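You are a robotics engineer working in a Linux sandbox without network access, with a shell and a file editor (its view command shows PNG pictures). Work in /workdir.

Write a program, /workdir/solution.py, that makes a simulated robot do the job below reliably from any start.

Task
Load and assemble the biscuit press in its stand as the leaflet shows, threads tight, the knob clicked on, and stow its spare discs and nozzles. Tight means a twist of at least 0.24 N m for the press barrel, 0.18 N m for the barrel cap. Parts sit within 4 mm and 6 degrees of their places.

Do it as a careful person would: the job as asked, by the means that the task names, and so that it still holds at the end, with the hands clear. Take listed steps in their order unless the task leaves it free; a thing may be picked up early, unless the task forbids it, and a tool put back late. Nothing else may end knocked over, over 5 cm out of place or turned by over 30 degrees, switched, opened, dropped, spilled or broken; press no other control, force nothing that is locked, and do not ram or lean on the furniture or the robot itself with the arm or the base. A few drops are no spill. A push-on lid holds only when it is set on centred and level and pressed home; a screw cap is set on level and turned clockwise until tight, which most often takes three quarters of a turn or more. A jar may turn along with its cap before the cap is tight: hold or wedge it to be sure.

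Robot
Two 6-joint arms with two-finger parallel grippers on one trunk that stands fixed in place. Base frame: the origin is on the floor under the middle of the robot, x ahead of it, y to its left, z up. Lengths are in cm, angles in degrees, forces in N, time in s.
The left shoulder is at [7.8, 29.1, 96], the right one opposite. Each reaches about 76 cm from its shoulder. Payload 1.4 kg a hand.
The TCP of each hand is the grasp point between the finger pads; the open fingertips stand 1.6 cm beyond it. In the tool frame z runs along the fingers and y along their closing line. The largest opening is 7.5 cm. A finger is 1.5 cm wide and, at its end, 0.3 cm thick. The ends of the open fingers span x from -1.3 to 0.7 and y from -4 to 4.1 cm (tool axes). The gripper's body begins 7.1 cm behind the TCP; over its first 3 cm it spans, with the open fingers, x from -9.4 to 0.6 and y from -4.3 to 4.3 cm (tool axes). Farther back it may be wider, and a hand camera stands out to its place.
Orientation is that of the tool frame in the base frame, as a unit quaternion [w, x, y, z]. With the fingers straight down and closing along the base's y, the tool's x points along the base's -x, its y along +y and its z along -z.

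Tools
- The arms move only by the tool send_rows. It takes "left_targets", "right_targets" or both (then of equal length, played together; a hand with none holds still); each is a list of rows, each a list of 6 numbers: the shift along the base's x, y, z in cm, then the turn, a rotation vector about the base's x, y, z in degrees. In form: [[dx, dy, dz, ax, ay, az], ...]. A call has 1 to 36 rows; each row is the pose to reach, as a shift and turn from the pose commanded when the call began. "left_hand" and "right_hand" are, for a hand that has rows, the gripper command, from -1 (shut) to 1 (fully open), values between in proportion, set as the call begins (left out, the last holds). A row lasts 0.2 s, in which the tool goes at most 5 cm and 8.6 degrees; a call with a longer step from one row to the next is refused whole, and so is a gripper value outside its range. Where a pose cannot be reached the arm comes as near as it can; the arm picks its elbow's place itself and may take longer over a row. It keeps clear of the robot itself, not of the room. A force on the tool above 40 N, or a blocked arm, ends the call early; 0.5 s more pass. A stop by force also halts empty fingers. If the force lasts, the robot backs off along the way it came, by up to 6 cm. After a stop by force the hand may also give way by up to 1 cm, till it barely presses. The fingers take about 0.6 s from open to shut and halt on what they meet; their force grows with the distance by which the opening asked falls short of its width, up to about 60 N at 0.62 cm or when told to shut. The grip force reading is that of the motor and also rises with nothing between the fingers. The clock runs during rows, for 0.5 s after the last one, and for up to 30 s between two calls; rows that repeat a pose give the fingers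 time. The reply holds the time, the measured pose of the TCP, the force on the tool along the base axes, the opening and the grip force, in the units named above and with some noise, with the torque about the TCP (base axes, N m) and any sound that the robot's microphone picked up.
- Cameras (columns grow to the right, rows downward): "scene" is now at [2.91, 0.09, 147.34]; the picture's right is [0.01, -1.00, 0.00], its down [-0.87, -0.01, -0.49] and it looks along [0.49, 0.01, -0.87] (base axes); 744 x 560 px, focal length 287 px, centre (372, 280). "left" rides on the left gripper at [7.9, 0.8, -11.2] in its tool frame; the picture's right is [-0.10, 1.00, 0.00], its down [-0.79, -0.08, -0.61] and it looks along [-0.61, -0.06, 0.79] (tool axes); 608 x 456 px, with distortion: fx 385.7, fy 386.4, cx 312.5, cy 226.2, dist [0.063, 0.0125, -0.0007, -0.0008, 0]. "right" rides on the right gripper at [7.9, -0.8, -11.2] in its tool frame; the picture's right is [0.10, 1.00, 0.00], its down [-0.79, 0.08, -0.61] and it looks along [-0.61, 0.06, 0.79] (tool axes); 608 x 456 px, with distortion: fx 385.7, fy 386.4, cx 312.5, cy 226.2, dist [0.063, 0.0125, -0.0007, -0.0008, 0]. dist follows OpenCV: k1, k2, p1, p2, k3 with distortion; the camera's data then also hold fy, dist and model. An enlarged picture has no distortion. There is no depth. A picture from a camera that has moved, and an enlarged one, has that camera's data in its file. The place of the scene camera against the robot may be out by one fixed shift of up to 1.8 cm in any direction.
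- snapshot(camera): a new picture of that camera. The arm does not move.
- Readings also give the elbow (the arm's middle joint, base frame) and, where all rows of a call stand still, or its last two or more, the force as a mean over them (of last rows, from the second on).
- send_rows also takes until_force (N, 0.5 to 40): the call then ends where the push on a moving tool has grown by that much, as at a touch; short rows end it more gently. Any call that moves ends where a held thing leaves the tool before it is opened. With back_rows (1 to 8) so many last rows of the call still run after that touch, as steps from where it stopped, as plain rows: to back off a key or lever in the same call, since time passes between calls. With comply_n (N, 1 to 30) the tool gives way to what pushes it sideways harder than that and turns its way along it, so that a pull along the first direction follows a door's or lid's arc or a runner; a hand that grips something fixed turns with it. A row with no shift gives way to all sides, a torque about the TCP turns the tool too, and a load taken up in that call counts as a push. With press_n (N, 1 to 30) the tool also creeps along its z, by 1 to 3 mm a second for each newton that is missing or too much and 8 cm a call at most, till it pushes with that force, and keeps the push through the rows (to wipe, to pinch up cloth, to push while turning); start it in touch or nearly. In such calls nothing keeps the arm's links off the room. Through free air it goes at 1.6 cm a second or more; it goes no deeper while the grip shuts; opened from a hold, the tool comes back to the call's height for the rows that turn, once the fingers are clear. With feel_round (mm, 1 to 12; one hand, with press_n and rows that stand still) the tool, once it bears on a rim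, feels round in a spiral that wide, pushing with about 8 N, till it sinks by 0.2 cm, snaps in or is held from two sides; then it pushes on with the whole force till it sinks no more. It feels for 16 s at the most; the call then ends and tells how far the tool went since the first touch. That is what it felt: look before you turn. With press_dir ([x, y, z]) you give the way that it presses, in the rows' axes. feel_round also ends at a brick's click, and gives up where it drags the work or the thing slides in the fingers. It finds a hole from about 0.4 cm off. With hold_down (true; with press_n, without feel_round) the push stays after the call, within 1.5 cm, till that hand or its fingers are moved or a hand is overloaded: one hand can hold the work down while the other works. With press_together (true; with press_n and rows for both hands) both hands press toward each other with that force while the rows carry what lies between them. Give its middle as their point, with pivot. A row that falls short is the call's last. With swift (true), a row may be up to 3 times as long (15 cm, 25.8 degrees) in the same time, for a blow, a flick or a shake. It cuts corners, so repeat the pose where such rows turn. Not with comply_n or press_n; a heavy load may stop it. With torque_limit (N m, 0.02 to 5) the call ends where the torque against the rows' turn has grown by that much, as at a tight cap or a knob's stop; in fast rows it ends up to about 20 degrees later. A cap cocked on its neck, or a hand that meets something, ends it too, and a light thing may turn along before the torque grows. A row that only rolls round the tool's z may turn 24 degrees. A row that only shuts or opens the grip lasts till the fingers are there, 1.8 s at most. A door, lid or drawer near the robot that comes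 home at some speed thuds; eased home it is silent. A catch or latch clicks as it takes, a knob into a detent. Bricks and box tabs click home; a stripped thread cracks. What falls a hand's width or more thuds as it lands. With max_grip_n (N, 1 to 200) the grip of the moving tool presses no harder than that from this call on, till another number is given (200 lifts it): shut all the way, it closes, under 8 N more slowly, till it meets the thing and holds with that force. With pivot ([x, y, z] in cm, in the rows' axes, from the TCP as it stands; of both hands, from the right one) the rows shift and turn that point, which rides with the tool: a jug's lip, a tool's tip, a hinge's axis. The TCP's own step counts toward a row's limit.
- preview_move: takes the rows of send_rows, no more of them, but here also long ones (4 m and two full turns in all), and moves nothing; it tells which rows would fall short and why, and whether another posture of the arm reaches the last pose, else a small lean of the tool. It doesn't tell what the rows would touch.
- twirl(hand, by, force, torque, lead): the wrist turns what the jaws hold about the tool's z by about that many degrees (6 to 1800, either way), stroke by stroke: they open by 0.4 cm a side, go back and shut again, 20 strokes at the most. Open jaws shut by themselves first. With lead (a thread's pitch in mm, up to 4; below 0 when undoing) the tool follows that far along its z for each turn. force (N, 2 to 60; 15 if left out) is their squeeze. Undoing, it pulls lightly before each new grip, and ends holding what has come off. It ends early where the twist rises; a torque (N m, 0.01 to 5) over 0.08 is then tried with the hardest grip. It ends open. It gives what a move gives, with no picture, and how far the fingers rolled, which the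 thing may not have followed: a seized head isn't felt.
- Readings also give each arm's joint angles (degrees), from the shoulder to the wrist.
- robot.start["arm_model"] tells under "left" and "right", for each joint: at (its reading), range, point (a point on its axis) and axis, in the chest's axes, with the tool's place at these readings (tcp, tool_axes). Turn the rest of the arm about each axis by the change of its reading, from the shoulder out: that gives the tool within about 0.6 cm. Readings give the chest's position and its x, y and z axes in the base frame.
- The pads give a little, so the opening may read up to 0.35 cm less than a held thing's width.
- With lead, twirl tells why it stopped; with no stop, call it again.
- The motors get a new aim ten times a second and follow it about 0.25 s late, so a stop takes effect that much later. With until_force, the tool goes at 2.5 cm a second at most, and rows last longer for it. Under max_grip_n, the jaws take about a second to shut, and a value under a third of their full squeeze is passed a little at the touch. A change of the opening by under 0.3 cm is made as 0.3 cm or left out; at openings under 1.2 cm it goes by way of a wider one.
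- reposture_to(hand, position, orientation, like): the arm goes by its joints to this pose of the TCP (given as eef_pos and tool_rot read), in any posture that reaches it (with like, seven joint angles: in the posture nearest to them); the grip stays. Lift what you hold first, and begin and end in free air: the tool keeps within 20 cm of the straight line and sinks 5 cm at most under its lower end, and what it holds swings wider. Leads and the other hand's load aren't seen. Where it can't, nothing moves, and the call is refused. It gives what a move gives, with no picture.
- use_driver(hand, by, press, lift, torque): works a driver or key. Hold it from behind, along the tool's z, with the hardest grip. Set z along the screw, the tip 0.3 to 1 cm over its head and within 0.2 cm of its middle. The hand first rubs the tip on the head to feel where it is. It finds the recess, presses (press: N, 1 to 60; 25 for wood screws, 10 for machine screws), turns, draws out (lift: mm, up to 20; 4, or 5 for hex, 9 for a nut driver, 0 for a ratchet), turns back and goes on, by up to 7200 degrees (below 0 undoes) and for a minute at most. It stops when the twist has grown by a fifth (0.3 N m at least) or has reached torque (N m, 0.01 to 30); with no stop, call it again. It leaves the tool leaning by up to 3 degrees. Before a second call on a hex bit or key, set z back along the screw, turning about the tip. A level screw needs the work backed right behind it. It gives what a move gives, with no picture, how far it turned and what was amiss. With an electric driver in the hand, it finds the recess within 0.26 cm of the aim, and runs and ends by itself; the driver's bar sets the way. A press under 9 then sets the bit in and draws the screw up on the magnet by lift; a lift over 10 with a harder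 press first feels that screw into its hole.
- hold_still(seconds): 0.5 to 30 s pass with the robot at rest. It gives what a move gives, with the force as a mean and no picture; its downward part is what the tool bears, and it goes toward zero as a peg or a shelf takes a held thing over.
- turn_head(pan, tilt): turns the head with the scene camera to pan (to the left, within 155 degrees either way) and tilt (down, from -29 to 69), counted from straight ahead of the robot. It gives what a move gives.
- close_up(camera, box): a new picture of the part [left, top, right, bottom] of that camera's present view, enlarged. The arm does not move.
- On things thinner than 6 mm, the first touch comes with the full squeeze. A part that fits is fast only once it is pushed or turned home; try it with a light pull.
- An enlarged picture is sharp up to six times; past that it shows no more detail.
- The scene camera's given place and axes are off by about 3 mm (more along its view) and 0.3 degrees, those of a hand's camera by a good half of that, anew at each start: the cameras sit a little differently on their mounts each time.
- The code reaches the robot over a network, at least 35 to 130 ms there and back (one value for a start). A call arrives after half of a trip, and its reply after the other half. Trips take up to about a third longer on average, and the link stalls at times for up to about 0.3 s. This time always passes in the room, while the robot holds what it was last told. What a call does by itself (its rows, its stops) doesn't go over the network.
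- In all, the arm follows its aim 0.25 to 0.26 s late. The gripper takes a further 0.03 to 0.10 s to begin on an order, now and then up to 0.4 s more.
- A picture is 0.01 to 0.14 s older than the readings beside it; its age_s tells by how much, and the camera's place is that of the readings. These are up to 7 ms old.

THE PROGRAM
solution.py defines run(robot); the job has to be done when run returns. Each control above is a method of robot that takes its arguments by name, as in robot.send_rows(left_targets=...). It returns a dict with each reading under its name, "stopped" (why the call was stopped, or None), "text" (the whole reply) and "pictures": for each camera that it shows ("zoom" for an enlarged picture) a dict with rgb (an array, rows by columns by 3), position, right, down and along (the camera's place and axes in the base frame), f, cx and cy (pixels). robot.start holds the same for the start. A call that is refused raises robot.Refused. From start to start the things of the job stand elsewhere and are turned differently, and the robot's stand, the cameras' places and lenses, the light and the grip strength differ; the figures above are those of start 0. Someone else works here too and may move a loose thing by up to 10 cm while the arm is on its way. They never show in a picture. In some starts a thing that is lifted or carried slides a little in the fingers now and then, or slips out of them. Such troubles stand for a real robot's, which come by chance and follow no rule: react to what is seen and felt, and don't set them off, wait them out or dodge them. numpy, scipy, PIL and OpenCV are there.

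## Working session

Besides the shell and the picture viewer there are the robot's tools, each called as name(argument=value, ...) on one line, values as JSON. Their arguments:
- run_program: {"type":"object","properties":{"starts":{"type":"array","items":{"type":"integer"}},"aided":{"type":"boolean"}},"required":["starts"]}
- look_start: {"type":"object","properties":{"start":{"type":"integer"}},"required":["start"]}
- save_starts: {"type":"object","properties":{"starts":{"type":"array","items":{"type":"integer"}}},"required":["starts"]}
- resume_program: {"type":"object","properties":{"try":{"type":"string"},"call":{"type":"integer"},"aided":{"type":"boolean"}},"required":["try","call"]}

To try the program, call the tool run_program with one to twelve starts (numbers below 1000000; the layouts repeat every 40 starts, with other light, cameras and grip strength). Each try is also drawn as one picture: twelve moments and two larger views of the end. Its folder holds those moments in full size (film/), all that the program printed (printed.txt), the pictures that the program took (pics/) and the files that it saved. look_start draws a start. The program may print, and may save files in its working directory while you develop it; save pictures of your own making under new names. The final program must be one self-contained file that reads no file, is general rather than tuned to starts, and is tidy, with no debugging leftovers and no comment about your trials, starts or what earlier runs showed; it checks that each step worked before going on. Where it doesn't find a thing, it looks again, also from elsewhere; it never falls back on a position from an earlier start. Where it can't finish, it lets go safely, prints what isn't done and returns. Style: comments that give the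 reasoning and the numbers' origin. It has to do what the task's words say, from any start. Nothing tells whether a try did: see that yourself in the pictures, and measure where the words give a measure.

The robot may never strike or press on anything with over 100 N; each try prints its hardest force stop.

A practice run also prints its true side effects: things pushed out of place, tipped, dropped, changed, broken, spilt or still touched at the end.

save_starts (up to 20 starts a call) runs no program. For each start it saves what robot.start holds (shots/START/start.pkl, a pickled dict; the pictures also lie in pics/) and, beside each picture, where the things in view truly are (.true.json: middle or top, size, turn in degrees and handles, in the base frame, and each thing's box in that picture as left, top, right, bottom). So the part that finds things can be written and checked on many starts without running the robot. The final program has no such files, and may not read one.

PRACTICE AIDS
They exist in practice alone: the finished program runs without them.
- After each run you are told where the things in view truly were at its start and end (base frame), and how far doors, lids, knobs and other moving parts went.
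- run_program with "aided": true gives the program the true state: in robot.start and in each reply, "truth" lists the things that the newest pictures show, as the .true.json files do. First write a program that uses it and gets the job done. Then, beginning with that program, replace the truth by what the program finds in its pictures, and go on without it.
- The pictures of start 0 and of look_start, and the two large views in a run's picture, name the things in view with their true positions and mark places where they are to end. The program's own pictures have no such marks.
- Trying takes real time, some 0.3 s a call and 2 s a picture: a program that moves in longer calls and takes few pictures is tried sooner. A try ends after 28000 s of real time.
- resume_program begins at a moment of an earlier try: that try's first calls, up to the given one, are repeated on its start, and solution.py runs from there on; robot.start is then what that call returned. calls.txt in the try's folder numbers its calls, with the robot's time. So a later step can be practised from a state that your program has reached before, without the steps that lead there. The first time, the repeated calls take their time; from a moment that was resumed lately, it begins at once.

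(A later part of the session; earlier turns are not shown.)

```bash
cd /workdir && cat src/g_survey.py src/h_world.py
```

```text
# ---------------------------------------------------------------------------
# Finding things: the head camera maps the table, the hand cameras look closely.
# ---------------------------------------------------------------------------

FOUND = 0.42            # a fit with a lower score shows something else
TRACKED = 0.22          # the same for a fit that begins close to where the thing has to be
USUAL_TABLE = 73.0      # only where the search begins: the stand's apparent size gives the true height


def lying(shift, turn=10.0, lean=0.3):
    """Covariance of a thing on a level top: free to slide and turn, not to rise."""
    return spread((shift, shift, 0.03 + 0.02 * lean), (lean, lean, turn))


def neighbours(picture, body, bodies):
    """Those bodies that may hide this one in the picture or border on it."""
    def cone(b):
        to_middle = apply(b.pose, b.corners.mean(0)) - picture.pose[:3, 3]
        return to_middle, np.degrees(norm(np.ptp(b.corners, axis=0)) / 2 / norm(to_middle))
    direction, width = cone(body)
    return [b for b in bodies if b is not body and (b.held or angle(cone(b)[0], direction) < width + cone(b)[1] + 4)]


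def covered_by(picture, bodies, margin):
    """Mask of the pixels that show these bodies, grown by margin pixels."""
    mask = np.zeros(picture.size[::-1], np.uint8)
    for body in bodies:
        for solid in body.solids:
            corners = apply(inv(picture.pose) @ body.pose, solid.corners)
            if corners[:, 2].max() > 1:
                cv2.fillConvexPoly(mask, cv2.convexHull(picture.project(corners).clip(-3000, 3000).astype(np.int32)), 1)
    return cv2.dilate(mask, np.ones((2 * margin + 1,) * 2, np.uint8)) > 0


def blobs(heat, radius):
    """How much a map stands out at each place as a spot of that radius; wide areas and long lines don't."""
    heat = cv2.GaussianBlur(heat, (0, 0), 0.6 * radius)
    grid = np.stack(np.meshgrid(*map(np.arange, heat.shape[::-1])), -1)
    steps = ring_points(2 * radius, 0, 12)[:6, :2]
    return heat - np.max([sample(heat, grid + step) + sample(heat, grid - step) for step in steps], axis=0) / 2


def search(picture, part, rests, room, bodies):
    """Fits of a part in each of its resting poses at the spots of its colour."""
    columns, rows = np.meshgrid(*[np.arange(0, n, 4) for n in picture.size])
    grid = np.stack([columns, rows], -1)
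    ground = picture.at_height(grid, room.table + 0.7 * part.mark).reshape(*rows.shape, 3)
    size = min(part.radius, 7) * picture.focal[0] / 4 / np.median(norm(ground - picture.pose[:3, 3], axis=2))
    heat, table = picture.likeness(part.colour), picture.likeness("table")
    if part.colour == "steel":      # it mirrors the table, so only its edges amid bare table give it away
        heat = heat * np.clip(np.hypot(*np.gradient(picture.light)) * 25 - 0.4, 0, 1) * cv2.blur(table, (int(20 * size) + 1,) * 2)
    if part.colour == "white":      # glare makes the pale table nearly white too
        heat = heat * (1 - table)
    taken = covered_by(picture, [b for b in bodies if b.held or b.colour == part.colour or part.colour in ("steel", "white")], 3)
    heat, fits = blobs(cv2.blur(heat * ~taken, (4, 4))[rows, columns], size), []
    # What stands right before a leaflet blends with it on the map, hence the 3 cm of grace.
    heat *= (room.look_up(room.backdrop, ground[..., :2] - (3, 0)) > 0) & (room.look_up(room.beyond, ground[..., :2]) < 4)
    for _ in range(3 if part.radius > 5 else 5):
        peak = np.unravel_index(heat.argmax(), heat.shape)
        if heat[peak] < 0.015:
            break
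        heat[norm(grid - grid[peak], axis=2) < 4 * 1.5 * size] = 0
        trials = []
        for rest in rests:
            level = abs(rest[2, 2]) > 0.999
            spot = picture.at_height(grid[peak], room.table + apply(rest, Z * part.mark)[2])[0]
            for yaw in np.arange(0, max(part.period, 1) if level else 360, 10 if level else 15):
                body = Body(part.solids, upright((*spot[:2], room.table), yaw) @ rest)
                trials.append(Fit(picture, body, lying(3, 10, 0.3 if level else 3), neighbours(picture, body, bodies))
                              .slide(min(0.6 * part.radius, 2.2) + 0.6))
        fits += [fit.refine() for fit in sorted(trials, key=lambda f: -f.score)[:3] if fit.score > 0.2]
    return fits


def merit(fit, part):
    """How surely a fit shows a part: borne out from end to end, wholly in view, and amid bare table."""
    in_view = fit.framed ** 2 * min(fit.seen / (2 * np.ptp(fit.body.corners, axis=0).max()), 1)
    doubts = sum(norm(apply(fit.pose, Z * part.height / 2) - place) < 2 for place in part.not_at)
    return 0.7 ** doubts * fit.score * np.sqrt(min(fit.evenness / 0.8, 1)) * in_view * min(0.4 + fit.colour_share(-1), 1)


def chart_table(room, picture, bodies):
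    """Marks from an overview where the table is bare, and where it ends at a leaflet or the wall."""
    cells = np.stack(np.meshgrid(*map(np.arange, room.SHAPE), indexing="ij"), -1) * room.CELL + room.CORNER
    pixels = picture.pixel(np.c_[cells.reshape(-1, 2), np.full(cells[..., 0].size, room.table)]).reshape(cells.shape)
    top = ((norm(picture.hue, axis=2) < 0.1) & (picture.light > -0.7)).astype(np.float32)
    top = cv2.morphologyEx((sample(top, pixels) > 0.5).astype(np.uint8), cv2.MORPH_OPEN, np.ones((3, 5), np.uint8))
    top |= sample(covered_by(picture, bodies, 4).astype(np.float32), pixels) > 0.5
    top = cv2.morphologyEx(top, cv2.MORPH_CLOSE, np.ones((7, 7), np.uint8))
    _, labels, stats, _ = cv2.connectedComponentsWithStats(top)
    top = labels == 1 + stats[1:, cv2.CC_STAT_AREA].argmax()
    in_front = np.maximum.accumulate(top[::-1], axis=0)[::-1] | ~top.any(0)
    outline = cv2.fillConvexPoly(np.ones(room.SHAPE, np.uint8), cv2.convexHull(cv2.findNonZero(top.astype(np.uint8))), 0)
    room.bare, room.beyond = distance_transform_edt(top) * room.CELL, distance_transform_edt(outline) * room.CELL
    room.backdrop = distance_transform_edt(in_front, (0.89, 1)) * room.CELL


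class World:
    """What is known of the room, and the looks and free moves that keep it up to date."""

    def __init__(self, robot):
        self.link, self.parts = Link(robot), make_parts()
        self.arms = [Arm(self.link, name) for name in ("left", "right")]
        self.room, self.stand, self.hues = Room(self.parts), self.parts["stand"], {}

    def picture(self, camera, box=None):
        if box is None:
            shot = self.link.call("snapshot", camera=camera)["pictures"][camera]
        else:
            shot = self.link.call("close_up", camera=camera, box=[float(edge) for edge in box])["pictures"]["zoom"]
        picture = Picture(shot, self.hues.get(camera))
        self.hues.setdefault(camera, picture.table_hue)
        return picture

    # -- the head camera --

    def enlarged(self, centre, half):
        """The head camera's close-up of the table within half (cm, along x and y) of a point."""
        view = self.overview
        corners = view.pixel([(centre[0] + i * half[0], centre[1] + j * half[1], self.room.table) for i in (-1, 1) for j in (-1, 1)])
        size = np.minimum(max(np.ptp(corners, axis=0) / (4, 3)) * np.array([4, 3]), view.size)
        low = np.clip((corners.min(0) + corners.max(0) - size) / 2, 0, view.size - size)
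        return self.picture("scene", [*low, *(low + size)])

    def tiles(self):
        """Close-ups of all that the arms can reach: 15 to 75 cm ahead and some 50 cm to either side."""
        return [self.enlarged((x, y), (21, 31)) for x in (33, 58) for y in (-20, 26)]

    def accept(self, part, fits):
        """Takes a part's pose from the best of some fits and returns that fit, if it is good enough."""
        best = max(fits, key=lambda fit: merit(fit, part), default=None)
        if best is None or merit(best, part) < FOUND:
            part.pose = None
            return None
        part.pose = best.pose
        if part.name == "drying block":
            self.spot_discs(best.picture)
        if part.name == "dough" and part.carrier:
            part.carrier.pose = part.pose @ inv(part.laid_out)
        return best

    def spot(self, pictures, part, others=()):
        """Searches pictures for a part: as it was laid out or, once it has been handled, however it may lie."""
        if part.laid_out is None:
            part.carrier = None
        rests, bodies = resting_poses(part) if part.laid_out is None else [part.laid_out], self.room.bodies(part) + list(others)
        return self.accept(part, [fit for picture in pictures for fit in search(picture, part, rests, self.room, bodies)])

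    def spot_discs(self, picture):
        """The discs start on the drying block: one flat on its pedestal, two on edge in its slots."""
        rack = self.parts["drying block"]
        places = [pose((*PEDESTAL, 2.2))] + [on_edge(*slot, 1.2) for slot in BLOCK_SLOTS]
        discs = [part for part in self.parts.values() if part.carrier is rack]

        def fits(turn):
            turned_rack = Body(rack.solids, rack.pose @ upright((0, 0, 0), turn))
            return turned_rack.pose, [max((Fit(picture, Body(disc.solids, turned_rack.pose @ place), lying(0.4, 2, 2), [turned_rack])
                                           .slide(0.8).refine() for place in places), key=lambda f: f.score) for disc in discs]

        rack.pose, found = max(fits(0), fits(180), key=lambda option: sum(fit.score for fit in option[1]))
        for disc, fit in zip(discs, found):
            disc.pose = fit.pose if fit.score > TRACKED else None

    def missing(self):
        """The things to search for. The saucer and the discs are found by way of the dough and the drying block."""
        rack = self.parts["drying block"]
        return [part for part in self.parts.values()
                if part.pose is None and part.name != "saucer" and not (part.carrier is rack and rack.pose is None)]

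    def spot_missing(self, pictures, others=()):
        for part in self.missing():
            self.spot(pictures, part, others)

    def survey(self):
        """Finds the table and the parts with the head camera, the arms swung out of its way; then calibrates the arms."""
        room = self.room
        for arm in self.arms:
            arm.follow(np.linspace(arm.joints, PARKED, 4)[1:])
        self.link.call("turn_head", pan=0, tilt=58)
        self.overview, room.table = self.picture("scene"), USUAL_TABLE
        chart_table(room, self.overview, [])
        tiles = self.tiles()
        fit = self.spot(tiles, self.stand)
        if not fit:
            raise Failure("the stand is not in sight")
        fit = Fit(fit.picture, self.stand, spread(3, (0.2, 0.2, 3)), []).refine()
        self.stand.pose, room.table = upright(fit.pose[:3, 3], heading(fit.pose[:3, 0])), fit.pose[2, 3]
        self.spot_missing(tiles)
        chart_table(room, self.overview, room.bodies())
        for arm in self.arms:
            self.calibrate(arm)

    def look_round(self):
        """Checks with the head camera where the loose things are, and searches for those that are gone."""
        for arm in self.arms:
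            self.park(arm)
        tiles = self.tiles()
        for part in self.room.bodies():
            in_plain_view = part.pose is not None and part.pose[0, 3] > PLATE_EDGE + 7      # the plate hides what is nearer
            if in_plain_view and part.seat is None and part.name != "saucer" and part.carrier is not self.parts["drying block"]:
                others = self.room.bodies(part)
                self.accept(part, [Fit(tile, part, lying(0.7, 5), neighbours(tile, part, others)).slide(1.0).refine() for tile in tiles])
            elif part.not_at and norm(part.middle - part.not_at[-1]) < 1:
                part.pose = None
        self.spot_missing(tiles)
        if self.stand.pose is None:
            raise Failure("the stand is not in sight")
        self.move_with_stand()

    def find_missing(self):
        """Searches the table with the hands' cameras, first where the head camera can't see."""
        for x, y in ((19, 4), (19, 20), (19, 36), (36, 2), (36, 18), (36, 36), (56, 6), (56, 26)):
            for arm in self.arms:
                if not self.missing():
                    return
                for picture in self.views(arm, np.array([x, -arm.side * y, self.room.table]), 32, 1):
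                    picture.pose = arm.tool() @ arm.mount
                    self.spot_missing([picture], self.in_view(arm)[-1:])
        for part in self.missing():
            if part.period != 360:      # perhaps it has fallen over
                part.laid_out = None

    # -- free moves --

    def balls(self, arm):
        hand = hand_balls(arm.opening)
        return np.vstack([hand, load_balls(arm.load, arm.hold)]) if arm.load else hand

    def go(self, arm, q):
        path = None if np.isnan(q).any() else self.room.route(arm, q, self.balls(arm), self.room.bodies())
        if path is None:
            raise Failure(f"no clear way for the {arm.name} arm")
        arm.follow(path)

    def park(self, arm):
        if arm not in self.room.busy and np.abs(arm.joints - PARKED).max() > 3:
            self.go(arm, PARKED)

    def bring(self, arm, T):
        """Takes a hand to T, the other arm out of the way first."""
        self.park(self.arms[arm is self.arms[0]])
        if norm(step_between(arm.tool(), T)) > 0.1:
            self.go(arm, arm.solve(T))

    # -- the hand cameras --

    def in_view(self, arm):
        """All that a hand's camera may see, its own fingers and their load included."""
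        if arm.load:
            arm.load.pose = arm.tool() @ arm.hold
        hand = Body(finger_solids(arm.opening), arm.tool(), held=True)
        return self.room.bodies() + [hand] + [arm.load] * bool(arm.load)

    def sight(self, arm, picture, part, covariance, reach):
        """Fits a part that stands in the room, and corrects both its pose and the arm's errors by that."""
        expected = arm.camera()
        picture.pose = expected[0]
        fit = Fit(picture, part, covariance, neighbours(picture, part, self.in_view(arm)), expected[1]).slide(reach).refine()
        if fit.score < TRACKED or fit.seen < min(2 * part.radius, 8):
            return False
        arm.learn(expected, fit.camera, fit.camera_covariance)
        picture.pose = arm.tool() @ arm.mount
        part.pose = picture.pose @ inv(fit.camera) @ fit.pose
        return True

    def sight_stand(self, arm, picture, shift=0.1, reach=1.0):
        found = self.sight(arm, picture, self.stand, spread((shift, shift, 0.01), (0.01, 0.01, 4 * shift)), reach)
        self.move_with_stand()
        return found

    def sight_work(self, arm, part):
        """Takes a look at the stand or, where that is out of view, at a part that sits in it."""
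        picture = self.picture(arm.name)
        if not self.sight_stand(arm, picture):
            before = part.pose
            self.sight(arm, picture, part, spread((0.1, 0.1, 0.3), 0.3), 0.6)
            self.stand.pose = pose((part.pose - before)[:3, 3]) @ self.stand.pose
            self.move_with_stand()

    def move_with_stand(self):
        self.stand.pose = upright((*self.stand.pose[:2, 3], self.room.table), heading(self.stand.pose[:3, 0]))
        for part in self.parts.values():
            if part.seat is not None:
                part.pose = self.stand.pose @ part.seat

    def sight_load(self, arm, picture):
        """Measures how the load sits in the hand. It can slide and pivot between the pads, but hardly across them."""
        picture.pose, axes = arm.tool() @ arm.mount, block_diag(*[arm.tool()[:3, :3]] * 2)
        others = neighbours(picture, arm.load, self.in_view(arm))
        fit = Fit(picture, arm.load, axes @ spread((0.3, 0.2, 0.15), (1, 3, 2)) @ axes.T, others).slide(0.6).refine()
        if fit.score > TRACKED:
            arm.hold, arm.load.pose = inv(arm.tool()) @ fit.pose, fit.pose
        return fit.score > TRACKED

    def sight_fingers(self, arm, picture):
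        """The camera sits some 2 mm from its given place on the hand; the fingers in its picture show how."""
        picture.pose = arm.mount
        fit = Fit(picture, Body(finger_solids(arm.opening), pose()), EXACT, [], arm.mount_doubt).slide(0.6).refine()
        if fit.score > FOUND:
            arm.mount, arm.mount_doubt = fit.camera, fit.camera_covariance + spread(0.02, 0.02)

    def views(self, arm, point, distance, count):
        """Takes the hand's camera to so many viewpoints in turn, each from another side, and yields their pictures of a point."""
        R = (about(2, np.arange(0, 360, 15))[:, None] @ about(1, np.array([-30, -15, 0, 15, 30])) @ DOWN).reshape(-1, 3, 3)
        sights = arm.mount[:3, 3] + distance * unit(np.array([-0.45, 0, 0.9]))      # between the fingers, ahead of their tips
        tools = pose(point - R @ sights, R)
        steep = angle_from_down(R @ unit(sights - arm.mount[:3, 3]))
        costs = self.room.cost(arm, tools, hand_balls(FULL_OPENING), self.room.bodies(), 5) * 3 + ((steep - 25) / 20) ** 2
        costs += np.clip(7 - past_plate((tools @ arm.mount)[:, :3, 3], point), 0, None) ** 2 / 3
        for _ in range(count if np.isfinite(costs.min()) else 0):
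            best = tools[costs.argmin()]
            costs += [4 * np.exp(-(norm(step_between(best, T)[3:]) / 50) ** 2) for T in tools]
            self.bring(arm, best)
            yield self.picture(arm.name)

    def look_out(self, arm, tool, seat, part=None):
        """A pose near tool from which the hand's camera sees the stand around a seat, and the top of a part in it."""
        marks = [apply(self.stand.pose, ring_points(3.4, BOARD + 0.7, 12, seat[:2, 3]))]
        if part:
            marks.append(apply(part.pose, part.corners[part.corners[:, 2] > part.height - 0.05][::2]))
        riders = [(b.solids, inv(arm.tool() @ arm.mount) @ b.pose) for b in self.in_view(arm) if b.held]
        back = unit(tool[:3, 0] * (1, 1, 0))
        shifts = np.array([a * back + b * np.cross(Z, back) for a in (0, -2, -4, 3, 6, 9, 12, 16) for b in (0, -3.5, 3.5)])
        tools = pose(shifts) @ tool
        costs = 0.02 * norm(shifts, axis=1) + 0.02 * self.room.cost(arm, tools, self.balls(arm), self.room.bodies())
        for k in np.flatnonzero(np.isfinite(costs)):
            view = inv(tools[k] @ arm.mount)
            placed = riders + [(b.solids, view @ b.pose) for b in self.room.bodies() if b.name != "barrel"]
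            for points in (apply(view, mark) for mark in marks):
                framed = (np.abs(points[:, :2]) < points[:, 2:] * (0.72, 0.52)).all(1)
                costs[k] -= min((framed & (cast(placed, unit(points))[0] > norm(points, axis=1) - 0.4)).mean(), 0.45)
        return tools[costs.argmin()]

    def calibrate(self, arm):
        """Looks at the stand from two postures, which shows most of what an arm's joint readings miss."""
        seen = 0
        for picture in self.views(arm, self.stand.middle, 30, 6):
            self.sight_fingers(arm, picture)
            seen += self.sight_stand(arm, picture, 0.02, 1.5 if seen else 6)
            if seen == 2:
                return
        if not seen:
            raise Failure(f"the {arm.name} hand's camera does not find the stand")
```

```bash
cd /workdir && cat src/i_handle.py
```

```text
# ---------------------------------------------------------------------------
# Handling: picking a part up, and setting it down or into its place.
# ---------------------------------------------------------------------------

HOVER = 4.0     # a hand stops this far above its work to look


def spiral(count, pitch):
    """The shift for a further try at a hole. The tries spread evenly, like the seeds in a sunflower."""
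    return about(2, 137.5 * count) @ X * pitch * np.sqrt(count)


class Grasp:
    """One way to move a part: the arm, the tool's pose in the part's frame, the opening that the part
    asks for, and the part's pose where it is let go."""

    def __init__(self, arm, grip, width, target, cost):
        self.arm, self.grip, self.width, self.target, self.cost = arm, grip, width, target, cost


class Handler(World):
    def grip_costs(self, arm, poses, grips, opening, rise, bodies):
        """What each grip costs on a part at each pose, there and on the way up from there."""
        tools, balls = poses[:, None] @ grips, hand_balls(opening)
        costs = self.room.cost(arm, tools, balls, bodies) + (angle_from_down(tools[..., :3, 2]) / 31) ** 2
        costs += 2.0 * (past_plate((tools @ arm.mount)[..., :3, 3], tools[..., :3, 3]) < 2)     # the camera would be blind
        for height in (1.5, rise):
            fine = np.isfinite(costs)
            if fine.any():
                costs[fine] += 0.4 * self.room.cost(arm, drawn_up(tools[fine], height), balls, bodies)
        return costs

    def plan(self, part, source, targets, rise, choice, target_costs=0.0):
        """The best grasp that takes a part from the source pose to one of the targets by one of a choice of grips,
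        or None. The part's symmetry leaves the hand's direction free at either end, so each is chosen by itself."""
        (grips, costs, width), alike = choice, likenesses(part)
        sources, ends = source @ alike, (np.array(targets)[:, None] @ alike).reshape(-1, 4, 4)
        best, others = None, self.room.bodies(part)
        for arm in self.arms:
            take = self.grip_costs(arm, sources, grips, min(width + 2, FULL_OPENING), HOVER + 1, others + [Body(part.solids, source)])
            usable = np.isfinite(take).any(0)
            if not usable.any():
                continue
            put = self.grip_costs(arm, ends, grips[usable], width + 0.8, rise, others)
            put += np.repeat(np.broadcast_to(target_costs, len(targets)), len(alike))[:, None]
            total = costs[usable] + take[:, usable].min(0) + put.min(0)
            k = total.argmin()
            if np.isfinite(total[k]) and (best is None or total[k] < best.cost):
                turn = alike[take[:, usable][:, k].argmin()]
                best = Grasp(arm, turn @ grips[usable][k], width, ends[put[:, k].argmin()] @ inv(turn), total[k])
        return best

    def free_spots(self, part):
        """Upright poses on bare table, well apart from each other and from all things."""
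        room = self.room
        xy = np.stack(np.meshgrid(np.arange(24, 62, 2.0), np.arange(-36, 42, 2.0)), -1).reshape(-1, 2)
        points = np.c_[xy, np.full(len(xy), room.table + 0.3)]
        space = np.min([gaps_to(body, points, np.zeros(len(xy))) for body in room.bodies(part)] + [room.look_up(room.bare, xy)], axis=0)
        worth = np.minimum(space - part.radius, 5) - 0.06 * norm(xy - (part.middle + self.stand.middle)[:2] / 2, axis=1)
        worth[space < part.radius + 1.2] = -np.inf
        spots = []
        while len(spots) < 14 and np.isfinite(worth.max()):
            spots.append(pose((*xy[worth.argmax()], room.table)))
            worth[norm(xy - spots[-1][:2, 3], axis=1) < 7] = -np.inf
        return spots

    def stage(self, part, target, rise):
        """Stands a part upright on a free spot from which a hand can take it on to the target.
        Where no hand can do that in one go, lays it on its side in a way that makes it possible."""
        def costs(sources, targets, height, choice):
            return [getattr(self.plan(part, source, ends, height, choice), "cost", np.inf) for source, ends in zip(sources, targets)]

        spots = self.free_spots(part)
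        onward = np.array(costs(spots, [[target]] * len(spots), rise, rim_grips(part, 45)))
        anyhow = rim_grips(part, 135, (part.grip, 5.0, 1.5) if part.name == "barrel" else None)
        grasp = self.plan(part, part.pose, spots, HOVER, anyhow, onward) if spots else None
        if grasp is None:
            sides = [(spots[k] @ upright((0, 0, 0), yaw) @ rest, k) for k in np.argsort(onward)[:3] for yaw in range(0, 360, 45)
                     for rest in resting_poses(part) if abs(rest[2, 2]) < 0.5]
            if sides:
                poses, ks = zip(*sides)
                further = costs(poses, [[spots[k]] for k in ks], HOVER, rim_grips(part, 75))
                grasp = self.plan(part, part.pose, poses, HOVER, anyhow, further + onward[list(ks)])
        if grasp is None:
            raise Failure(f"no hand can take the {part.name} where it lies")
        self.pick(part, grasp)
        self.set_down(grasp.arm, grasp.target)

    def set_down(self, arm, target):
        part = arm.load
        self.bring(arm, lifted(target, 2.5) @ inv(arm.hold))
        self.sight_load(arm, self.picture(arm.name))
        arm.settle(lifted(target, 0.8) @ inv(arm.hold), tolerance=(0.15, 0.4))
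        self.lower(arm, lifted(target, -0.3) @ inv(arm.hold))
        self.release(arm, arm.opening + 1.6, HOVER)
        part.pose = pose((*part.pose[:2, 3], target[2, 3]), target[:3, :3])

    def sight_loose(self, arm, picture, part, shift, reach):
        """Fits a part that stands free; whatever it stands on is taken to have moved with it."""
        before = part.pose
        found = self.sight(arm, picture, part, lying(shift, 8, 0.3 if part.tilt < 5 else 2), reach)
        for other in self.room.bodies(part):
            if part.carrier and part.carrier in (other, other.carrier):
                other.pose = pose((part.pose - before)[:3, 3] * (1, 1, 0)) @ other.pose
        return found

    def pick(self, part, grasp):
        arm = grasp.arm
        arm.set_fingers(min(grasp.width + 2, FULL_OPENING))

        def hover_and_look(shift, reach):
            self.bring(arm, drawn_up(part.pose @ grasp.grip, HOVER + 1))
            return self.sight_loose(arm, self.picture(arm.name), part, shift, reach)

        too_flat = angle_from_down((part.pose @ grasp.grip @ arm.mount)[:3, 2]) > 55       # no view to measure by
        if too_flat or not hover_and_look(1.0, 2.5):
            if not any(self.sight_loose(arm, picture, part, 1.0, 2.5) for picture in self.views(arm, part.middle, 24, 2)):
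                part.not_at.append(part.middle)
                raise Failure(f"the {part.name} is not where it was")
            hover_and_look(0.3, 0.8)
        arm.settle(drawn_up(part.pose @ grasp.grip, 2.5), tolerance=(0.15, 0.4))
        arm.line(part.pose @ grasp.grip, 0.6)
        self.sight_loose(arm, self.picture(arm.name), part, 0.3, 0.8)
        arm.settle(part.pose @ grasp.grip, tolerance=(0.1, 0.15))
        arm.set_fingers(0, part.squeeze)
        if not -min(part.give, grasp.width / 2) < arm.opening - grasp.width < 0.3:
            raise Failure(f"the fingers did not close on the {part.name}")
        # The pads centre the part between them.
        arm.hold = inv(arm.tool()) @ part.pose
        arm.hold[1, 3] -= apply(arm.hold, Z * part.grip)[1]
        arm.load, arm.taken_from, arm.held_width = part, part.pose, arm.opening
        part.held, part.seat, part.carrier, part.laid_out = True, None, None, None
        arm.line(drawn_up(arm.tool(), HOVER), 0.8)

    def release(self, arm, opening, rise):
        part = arm.load
        part.pose, part.held, arm.load = arm.tool() @ arm.hold, False, None
        arm.set_fingers(min(opening, FULL_OPENING), part.squeeze)
        arm.line(drawn_up(arm.tool(), rise), 0.8)

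    def lower(self, arm, tool, rim=0.0, hop=0.07):
        """Lowers the hand in short steps until it is at the pose tool or bears on something, and returns
        the height that is left. Above a rim of the given height the wrist keeps the load over its goal.
        Should it hang on that rim, it hops along a spiral: sliding would only drag the loose work along."""
        foot = arm.hold[:3, 3] if arm.load else TIP
        goal, hops, stuck, lowest = apply(tool, foot), 0, 0, np.inf
        while True:
            height = apply(arm.tool(), foot)[2] - goal[2]
            stuck, lowest = (0, height) if height < lowest - 0.1 else (stuck + 1, lowest)
            bears = stuck > 1 and arm.touches or stuck > 3
            inside = height < rim - 0.6 or height < 0.3
            if height < 0.05 or bears and (inside or rim < 0.5 or hops == 6):
                return height
            rise = -min(0.5 if inside else 0.3, height + 0.1) - 0.25 * stuck      # a stuck joint needs a longer pull
            if bears:
                hops, lowest, rise = hops + 1, np.inf, 0.5
            wander = spiral(hops, hop)
            if inside:
                arm.line(pose(wander + Z * (height + rise)) @ tool, 0.25)
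            else:
                arm.follow([arm.by_wrist(arm.solve(lifted(arm.tool(), rise)), foot, goal + wander)])

    def aim(self, arm, seat, height, receiver):
        """Brings the load over its seat at a height, correcting by what the hand's camera sees of both.
        Returns the pose that it is to be lowered to."""
        part = arm.load
        self.bring(arm, self.look_out(arm, lifted(self.stand.pose @ seat, height + 1.5) @ inv(arm.hold), seat, receiver))
        received = receiver is None
        for look in range(4):
            picture = self.picture(arm.name)
            if not self.sight_stand(arm, picture) and not look:
                raise Failure("the stand is not where it was")
            if receiver:
                if self.sight(arm, picture, receiver, spread((0.05, 0.05, 0.03), (0.8, 0.8, 1) if receiver.name == "plunger" else 0.3), 0.4):
                    receiver.seat, received = inv(self.stand.pose) @ receiver.pose, True
                seat = pose(np.r_[apply(receiver.seat, Z * receiver.height)[:2], seat[2, 3]], seat[:3, :3])
            self.sight_load(arm, picture)
            target = self.stand.pose @ seat
            miss = part.pose[:3, 3] - lifted(target, height)[:3, 3]
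            if norm(miss[:2]) > 1.5:
                arm.line(lifted(target, height + 1) @ inv(arm.hold))
            arm.settle(lifted(target, height) @ inv(arm.hold), apply(arm.hold, np.zeros(3)), (0.1, 0.3))
            if look and norm(miss) < 0.5:
                break
        if not received:
            raise Failure(f"the {receiver.name} is not seen in its place")
        return target
```

```bash
cd /workdir && cat src/j_job.py
```

```text
# ---------------------------------------------------------------------------
# The job.
# ---------------------------------------------------------------------------

PUSH = 12.0     # N. The loose stand turns along at 0.2 N m; pushed down like this it holds 0.7 N m.
STRIDE = 10.0   # degrees between two looks at the twist, which grows by 0.04 N m a degree once a thread is home


class Step:
    """One picture of the leaflet. seat: the part's place in the stand's frame; short: how far above that the
    hand ends its way down; entry: how much higher again the part is clear of what it goes into;
    twist: what a thread is tightened to, in N m."""

    def __init__(self, name, seat, short, entry, receiver=None, twist=0.0, click=False, rim=None, slack=0.4):
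        self.name, self.seat, self.short, self.entry = name, seat, short, entry
        self.receiver, self.twist, self.click, self.rim, self.slack = receiver, twist, click, rim or entry, slack
        self.set_on = lifted(seat, short) if twist or click else seat       # where it rests before it is made fast


STEPS = [
    Step("ring", pose((*SOCKET, BOARD)), 0, 0.6, slack=0.3),
    Step("red disc", pose((*SOCKET, 2.6)), 1.4, 0, "ring"),
    Step("barrel", pose((*SOCKET, 3.0)), 0.6, 0.2, "ring", twist=0.48),
    Step("dough", pose((*SOCKET, 3.0)), 8.0, 2.0, "barrel", slack=0.8),
    Step("plunger", pose((*SOCKET, 8.0)), 0, 5.0, "barrel", slack=2),
    Step("cap", pose((*SOCKET, 12.05)), 0.6, 4.55, "plunger", twist=0.36, rim=3.4, slack=0.8),
    Step("knob", pose((*SOCKET, 16.05)), 0.3, 0.85, "plunger", click=True, slack=0.45),
    Step("blue disc", on_edge(*SLOTS[0], BOARD), 0, 1.6, slack=1),
    Step("yellow disc", on_edge(*SLOTS[1], BOARD), 0, 1.6, slack=1),
    Step("first nozzle", pose((*PEGS[0], BOARD)), 0, 1.2),
    Step("second nozzle", pose((*PEGS[1], BOARD)), 0, 1.2)]


def clockwise(T, degrees):
    return T @ upright((0, 0, 0), -np.asarray(degrees, float))


class Job(Handler):
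    def turning_range(self, part, at):
        """The arm, the grip at the start of a stroke and the stroke's length with which a part is best turned."""
        grips, costs, _ = rim_grips(part, 30)
        costs = costs + (angle_from_down(grips[:, :3, 2]) / 31) ** 2       # a tilted hand has to swing round as it turns
        turns, options = np.arange(0, 360, STRIDE), []
        for arm in self.arms:
            each = self.grip_costs(arm, clockwise(at, turns), grips, part.width + 1.2, HOVER, self.room.bodies(part))
            for count in range(3, 19):
                total = costs + np.mean([np.roll(each, -k, 0) for k in range(count + 1)], axis=0) + 30 / count
                first, grip = np.unravel_index(total.argmin(), total.shape)
                options.append((total.min(), arm, clockwise(pose(), turns[first]) @ grips[grip], count * STRIDE))
        cost, *choice = min(options, key=lambda option: option[0])
        if not np.isfinite(cost):
            raise Failure(f"no hand has room to turn the {part.name}")
        return choice

    def stroke(self, arm, at, grip, length, twist, idle, felt):
        """Turns what the hand grips by up to length degrees, pushing down: in one go while the thread runs free,
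        then bit by bit. idle collects what the twist reads on a free thread. Returns the angle and the twist at the end."""
        turned, stopped = 0.0, False
        while turned < length and felt < twist:
            further = min(turned + (STRIDE / 4 if felt > 0.12 else STRIDE if stopped or felt > 0.06 else length), length)
            path = arm.solve(clockwise(at, np.linspace(turned, further, max(int((further - turned) / 5), 3) + 1)) @ grip)
            try:
                arm.bear_down(path, PUSH, **{"torque_limit": 0.3} if further - turned > STRIDE else {})
            except Stopped:
                if further - turned <= STRIDE:
                    raise
                turned, stopped = max(-wrap(heading((inv(at) @ arm.tool() @ inv(grip))[:3, 0]) + 90) + 90, 0), True
                continue
            turned, stopped, reading = further, False, arm.read("moment")[2]
            felt = reading - np.median(idle)
            if felt < 0.12:
                idle.append(reading)
        return turned, felt

    def screw(self, step, part):
        """Turns a part that sits on its thread until it is tight, taking a new grip for each stroke."""
        def place():
            return self.stand.pose @ lifted(step.seat, step.short / 2)
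        part.seat = lifted(step.seat, step.short / 2)
        arm, grip, length = self.turning_range(part, place())
        arm.set_fingers(part.width + 1.2)
        self.bring(arm, lifted(place() @ grip, HOVER))
        self.sight_work(arm, part)
        arm.settle(lifted(place() @ grip, 2), tolerance=(0.15, 0.4))
        arm.line(place() @ grip, 0.6)
        total, idle, felt = 0.0, [0.07], 0.0
        while felt < step.twist:
            if total > 1800:
                raise Failure(f"the {part.name} does not take its thread")
            if total:
                arm.follow(arm.solve(clockwise(place(), np.linspace(length, 0, int(length / 7) + 2)[1:]) @ grip))
            self.sight_work(arm, part)
            arm.settle(place() @ grip, tolerance=(0.1, 0.2))
            arm.set_fingers(0, 45)
            turned, felt = self.stroke(arm, place(), grip, length, step.twist, idle, felt)
            total += turned
            arm.play([arm.rest(arm.joints)] * 2)
            arm.set_fingers(part.width + 1.2, 45)
        arm.line(lifted(arm.tool(), HOVER), 0.8)
        self.check(arm, part, step.seat)

    def side_grips(self, back=0.0, up=0.0):
        """Tool poses all round the rod, in the 2.5 cm between cap and knob, with the fingers' slanted edges
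        flat on the cap and their upper corners 0.65 cm past the rod's axis; or so far back and up from there."""
        cap, R = self.parts["cap"], about(2, np.arange(0, 360, 5)) @ about(1, 54) @ DOWN
        return pose(cap.pose[:3, 3] + Z * (cap.height + up) - R @ (-0.69, 0, 1.6) - (0.15 + back) * unit(R[:, :, 2] * (1, 1, 0)), R)

    def pushes(self, up):
        """Tool poses, leaning by up to 45 degrees, with the lowest corner of the shut fingertips so far above the knob."""
        knob = self.parts["knob"]
        leans = [(a, b, 0) for a in range(-45, 46, 15) for b in range(-45, 46, 15) if np.hypot(a, b) <= 45]
        R = (about(2, np.arange(0, 360, 15))[:, None] @ rot(leans) @ DOWN).reshape(-1, 3, 3)
        corners = np.array([R @ (x, 0, 1.6) for x in (-0.69, 0.68)])
        return pose(apply(knob.pose, Z * knob.height) + up * Z - corners[corners[..., 2].argmin(0), np.arange(len(R))], R)

    def share_out(self):
        """Which arm holds the rod with which side grip, and which pushes the knob with which push."""
        room, options = self.room, []
        others = room.bodies(*(self.parts[name] for name in ("cap", "plunger", "knob")))
        for holder, pusher in (self.arms, self.arms[::-1]):
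            holds = sum(room.cost(holder, T, hand_balls(3), others, 2) for T in (self.side_grips(), self.side_grips(4, 1.5)))
            for grip in np.flatnonzero(np.isfinite(holds))[::2]:
                room.busy = {holder: arm_balls(holder, holder.solve(self.side_grips()[grip, None]), hand_balls(0.7))}
                costs = sum(room.cost(pusher, self.pushes(up), hand_balls(0), room.bodies(self.parts["knob"]), 4) for up in (0, 3))
                fine = np.isfinite(costs)
                costs[fine] += [holds[grip] + (angle_from_down(T[:3, 2]) / 25) ** 2 + (25 / pusher.hardest_push(pusher.solve(T))) ** 8
                                for T in self.pushes(0)[fine]]
                options.append((costs.min(), holder, grip, pusher, costs.argmin()))
        room.busy = {}
        cost, *choice = min(options, key=lambda option: option[0], default=[np.inf])
        if not np.isfinite(cost):
            raise Failure("the hands cannot both get at the knob")
        return choice

    def clamp_rod(self, arm, grip):
        """Pinches the rod with the fingers resting on the cap. A push on the knob then goes into the cap, not the dough."""
        arm.set_fingers(3)
        self.bring(arm, self.side_grips(4, 1.5)[grip])
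        for opening, back, up in ((3, 2.5, 0.5), (3, 0, 0.4), (1.5, 0, 0.3)):
            arm.set_fingers(opening)
            picture = self.picture(arm.name)
            self.sight_stand(arm, picture)
            self.sight(arm, picture, self.parts["cap"], spread(0.05, 0.3), 0.4)
            arm.settle(self.side_grips(back, up)[grip], tolerance=(0.1, 0.2))
        self.lower(arm, self.side_grips(0, -0.15)[grip])
        arm.set_fingers(0)
        if arm.opening < 0.3:
            raise Failure("the fingers missed the rod")

    def push_knob(self, arm, push):
        """Pushes on the knob with the shut fingertips, harder and harder. Tells whether it was heard to snap on."""
        arm.set_fingers(0, 20)
        self.bring(arm, self.pushes(3)[push])
        self.sight_work(arm, self.parts["knob"])
        arm.settle(self.pushes(1)[push], tolerance=(0.15, 0.3))
        self.lower(arm, self.pushes(-0.3)[push])
        q = arm.joints
        forces = np.linspace(8, min(arm.hardest_push(q), 34), 7)        # it takes about 19 N
        snapped = any("snap" in arm.bear_down([q, q], force)["text"] for force in forces)
        arm.play([arm.rest(q)] * 2)
        return snapped

    def click_on(self):
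        holder, grip, pusher, push = self.share_out()
        try:
            self.clamp_rod(holder, grip)
            self.room.busy[holder] = arm_balls(holder, holder.joints[None], hand_balls(holder.opening))
            snapped = self.push_knob(pusher, push)
        finally:
            self.back_off(pusher)
            self.park(pusher)
            self.room.busy = {}
            if norm(step_between(holder.tool(), self.side_grips()[grip])[:3]) < 4:      # it has to come out sideways
                holder.set_fingers(3)
                holder.line(lifted(holder.tool(), 0.4))
                holder.line(self.side_grips(4, 1.5)[grip], 0.8)
        if not snapped:
            raise Failure("the knob did not snap on")

    def take(self, step, part):
        """Picks a part up in a grip that suits its place, if need be after moving it to a better spot."""
        for _ in range(3):
            target, lying_down = self.stand.pose @ lifted(step.seat, step.short + 0.4 * (step.entry == 0)), 45 < part.tilt < 135
            if step.seat[2, 2] < 0.5:       # the pads square up a disc best by its faces
                choices = [face_grips(part)] * int(lying_down) + [rim_grips(part, 135)]
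            else:                           # a barrel that is held askew can't be set on its thread level enough
                choices = [] if lying_down and part.name == "barrel" else [rim_grips(part, 45)]
            for choice in choices:
                grasp = self.plan(part, part.pose, [target], step.entry + HOVER, choice)
                if grasp:
                    self.pick(part, grasp)
                    return grasp, inv(target) @ grasp.target
            self.stage(part, target, step.entry + HOVER)
        raise Failure(f"no hand can take the {part.name} to its place")

    def insert(self, arm, step, goal):
        """Lowers the load into its place; where it sticks, it is lifted out and aimed anew."""
        for hop in (0.08, 0.11, 0.14):
            target = self.aim(arm, goal, step.entry + 0.8, self.parts.get(step.receiver))
            left = self.lower(arm, target @ inv(arm.hold), step.rim, hop)
            if left < step.slack:
                return target
            arm.line(lifted(arm.tool(), step.entry + 1.5 - left), 0.5)
        raise Failure(f"the {step.name} does not go in")

    def set_on_thread(self, arm, goal):
        """Lowers the barrel until its thread catches. That happens a mere 0.2 cm below the ring's rim, too little
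        to go by. A light pull tells for sure, for the ring then comes along."""
        ring = self.parts["ring"]

        def look():
            picture = self.picture(arm.name)
            self.sight_stand(arm, picture)
            self.sight_load(arm, picture)
            return Fit(picture, ring, spread((0.07, 0.07, 0.4), 0.3), neighbours(picture, ring, self.in_view(arm))).slide(0.3).refine().state[8]

        goal = inv(self.stand.pose) @ self.aim(arm, goal, 1.3, ring)
        at_rest = look()
        for hop in range(10):
            target = pose(spiral(hop, 0.07)) @ self.stand.pose @ goal
            arm.settle(lifted(target, 0.7 if hop else 1.3) @ inv(arm.hold), arm.hold[:3, 3], (0.08, 0.3))
            self.lower(arm, lifted(target, -1) @ inv(arm.hold))
            touching = arm.joints
            arm.settle(lifted(arm.tool(), 0.5), arm.hold[:3, 3], (0.3, 0.1))        # the socket is 0.6 cm deep
            if look() > at_rest + 0.2:
                self.lower(arm, lifted(arm.tool(touching), -0.2))
                return
            # The camera tells best in which direction the barrel's foot lies; the touch tells how far off.
            sight, tool = arm.hold[:3, 3] - arm.mount[:3, 3], arm.tool(touching)
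            arm.hold = pose(sight * (target[2, 3] + 0.2 - (tool @ arm.hold)[2, 3]) / (tool[2, :3] @ sight)) @ arm.hold
        raise Failure("the barrel does not find its thread")

    def put(self, step):
        part = self.parts[step.name]
        if part.name == "red disc" and norm(part.middle - self.parts["ring"].middle) < 1.5:
            return self.check(self.nudge(part), part, step.seat)
        grasp, turn = self.take(step, part)
        arm, goal = grasp.arm, lifted(step.seat, step.short) @ turn
        if part.name == "barrel":
            self.set_on_thread(arm, goal)
        elif part.name == "red disc":       # it is dropped in, with the lower corners of the fingertips just above the rim
            target = self.insert(arm, step, lifted(goal, 0.69 * abs(grasp.grip[2, 0]) + 0.05))
            arm.settle(target @ inv(arm.hold), arm.hold[:3, 3], (0.05, 0.3))
        else:
            self.insert(arm, step, goal)
        self.release(arm, grasp.width + 0.8, HOVER)
        self.check(arm, part, step.set_on @ turn)

    def sight_dropped(self, arm, picture, disc):
        """The pose of a disc dropped into the ring: flat, or hanging with one edge on the rim and the other in the hole.
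        Deep shade blurs its edges there, so it is the red area that decides."""
        ring, view = self.parts["ring"], inv(picture.pose)
        others = [body for body in neighbours(picture, ring, self.in_view(arm)) if body is not disc]
        at = Fit(picture, ring, spread(0.1, 0.3), others).slide(0.4).refine().pose
        outline = picture.pixel(apply(at, ring.corners))
        grid = np.stack(np.meshgrid(*np.linspace(outline.min(0), outline.max(0), 60).T), -1)
        red = cv2.morphologyEx((sample(picture.likeness("red"), grid) > 0.6).astype(np.uint8), cv2.MORPH_OPEN, np.ones((3, 3), np.uint8))
        if not red.any():
            return None
        red, rays = cv2.fillConvexPoly(red, cv2.convexHull(cv2.findNonZero(red)), 1).ravel() > 0, picture.rays(grid)
        behind = cast([(ring.solids, view @ at)] + [(body.solids, view @ body.pose) for body in others], rays)[0]

        def overlap(T):
            shown = cast([(disc.solids, view @ T)], rays)[0] < behind
            return (shown & red).sum() / (shown | red).sum()
        flat = [pose((shift, 0, 0.4)) for shift in (0, 0.08)]
        hanging = [pose((shift, 0, 1.1), about(1, -21)) @ pose(-0.2 * Z) for shift in (0.15, 0.35)]
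        best = max((at @ upright((0, 0, 0), a) @ T for a in range(0, 360, 30) for T in flat + hanging), key=overlap)
        return best if overlap(best) > 0.75 else None

    def sight_seated(self, arm, picture, part):
        """Fits a part in its seat and returns its pose, or None if it is not seen there."""
        if part.name == "red disc":
            return self.sight_dropped(arm, picture, part)
        if part.name == "dough":        # the barrel's wall blurs its edges, but its colour shows through
            others = [body for body in neighbours(picture, part, self.in_view(arm)) if body is not self.parts["barrel"]]
            veiled = Fit(picture, Body([turned("veiled", 2.2, part.height, 1.6)], pose(part.middle - Z * part.height / 2)), EXACT, others)
            return part.pose if veiled.colour_share(0) > 0.65 else None
        lean = 1.5 if part.name in ("plunger", "knob") else 5       # the barrel and the rod leave these little play
        return part.pose if self.sight(arm, picture, part, spread(0.25, lean), 0.6) else None

    def check(self, arm, part, seat):
        """Makes sure that a part sits within 4 mm and 6 degrees of a seat; what one look doubts, two more decide."""
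        part.seat, seen = seat, None
        self.move_with_stand()
        self.bring(arm, self.look_out(arm, arm.tool(), seat, part))
        for picture in chain([self.picture(arm.name)], self.views(arm, part.middle, 24, 2)):
            if not self.sight_stand(arm, picture):
                continue
            expected, found = part.pose, self.sight_seated(arm, picture, part)
            self.move_with_stand()
            if found is not None:
                seen, off = found, inv(expected) @ found
                lean = angle(off[:3, 2], Z)
                if norm((apply(found, Z * part.grip) - apply(expected, Z * part.grip))) < 0.4 and min(lean, 180 - lean if part.two_sided else lean) < 6:
                    return
        part.seat, part.pose, part.done = None, seen, False
        raise Failure(f"the {part.name} is not seen in its place")

    def nudge(self, disc):
        """Pushes a disc that hangs on the ring's rim into the ring, by closing the fingers just above that rim."""
        ring = self.parts["ring"]
        R = about(2, heading(disc.pose[:3, 2]) + np.array([[90], [-90]])) @ about(1, np.arange(-30, 31, 10)) @ DOWN

        def tools(up):
            return pose(apply(ring.pose, Z * ring.height) + (up + 0.69 * np.abs(R[..., 2, :1])) * Z - R @ TIP, R).reshape(-1, 4, 4)
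        costs = np.array([self.room.cost(arm, tools(0.1), hand_balls(6.4), self.room.bodies(disc, ring)) for arm in self.arms])
        side, k = np.unravel_index((costs + (angle_from_down(tools(0)[:, :3, 2]) / 22) ** 2).argmin(), costs.shape)
        arm = self.arms[side]
        arm.set_fingers(6.4)
        self.bring(arm, tools(HOVER)[k])
        for up in (1.5, 0.1):
            self.sight_work(arm, ring)
            arm.settle(tools(up)[k], tolerance=(0.1, 0.1))
        arm.set_fingers(3.4, 10)
        arm.set_fingers(6.4, 10)
        arm.line(tools(HOVER)[k], 0.8)
        return arm

    def back_off(self, arm):
        """Lifts a hand until it is clear of all things."""
        for _ in range(4):
            if self.room.clearance(arm, arm.joints[None], self.balls(arm), self.room.bodies())[0] < 2:
                arm.line(drawn_up(arm.tool(), 2), 0.8)

    def free_hands(self):
        """Puts back what a hand still holds, lets go of all else, and lifts the hands clear."""
        for arm in self.arms:
            arm.play([arm.rest(arm.joints)] * 4)
            part = arm.load
            if part and arm.opening > arm.held_width / 2:
                self.back_off(arm)
                self.set_down(arm, arm.taken_from)
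            elif part:
                arm.load, part.held, part.pose = None, False, None
            elif arm.read("finger_force") > 2:
                arm.set_fingers(min(arm.opening + 1.5, FULL_OPENING))
            self.back_off(arm)

    def recover(self, step):
        """After a mishap: frees the hands, and finds out anew where the parts of this step are."""
        part, holder = self.parts[step.name], max(self.arms, key=lambda arm: norm(arm.joints - PARKED))
        self.free_hands()
        self.look_round()
        if part.pose is None or norm((part.pose - self.stand.pose @ step.seat)[:2, 3]) < 4:
            with suppress(Failure):
                self.check(holder, part, step.set_on if part.seat is None else part.seat)
        if part.seat is None and step.receiver == STEPS[STEPS.index(step) - 1].name:        # no later part hides it or locks it in
            receiver = self.parts[step.receiver]
            with suppress(Failure):
                self.check(holder, receiver, receiver.seat) if receiver.seat is not None else None

    def carry_out(self, step):
        part = self.parts[step.name]
        self.find_missing()     # all of them, for the arms can keep clear only of what is known
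        if part.pose is None:
            raise Failure(f"the {part.name} is nowhere to be seen")
        if part.seat is None:
            self.put(step)
        if step.twist:
            self.screw(step, part)
        if step.click:
            self.click_on()
        part.done = True

    def to_do(self):
        return [step for step in STEPS if not self.parts[step.name].done]

    def work(self):
        """Does the leaflet's first open step, again and again, until none is left or one keeps going wrong."""
        mishaps, failed = Counter(), None
        while self.to_do():
            try:
                if failed:
                    self.recover(failed)
                failed = None
                self.carry_out(self.to_do()[0])
            except Failure as failure:
                failed = failed or self.to_do()[0]
                mishaps[failed] += 1
                print(f"At the {failed.name}: {failure}.")
                if mishaps[failed] == 6:
                    return


def run(robot):
    job = Job(robot)
    for task in (job.survey, job.work):
        try:
            task()
        except Failure as failure:
            print(f"Stopped because {failure}.")
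            break
    try:
        job.free_hands()
        for arm in job.arms:
            job.park(arm)
    except Failure as failure:
        print(f"The hands are not clear: {failure}.")
    print(f"Not done: {', '.join(step.name for step in job.to_do())}." if job.to_do() else "The press is assembled.")
```

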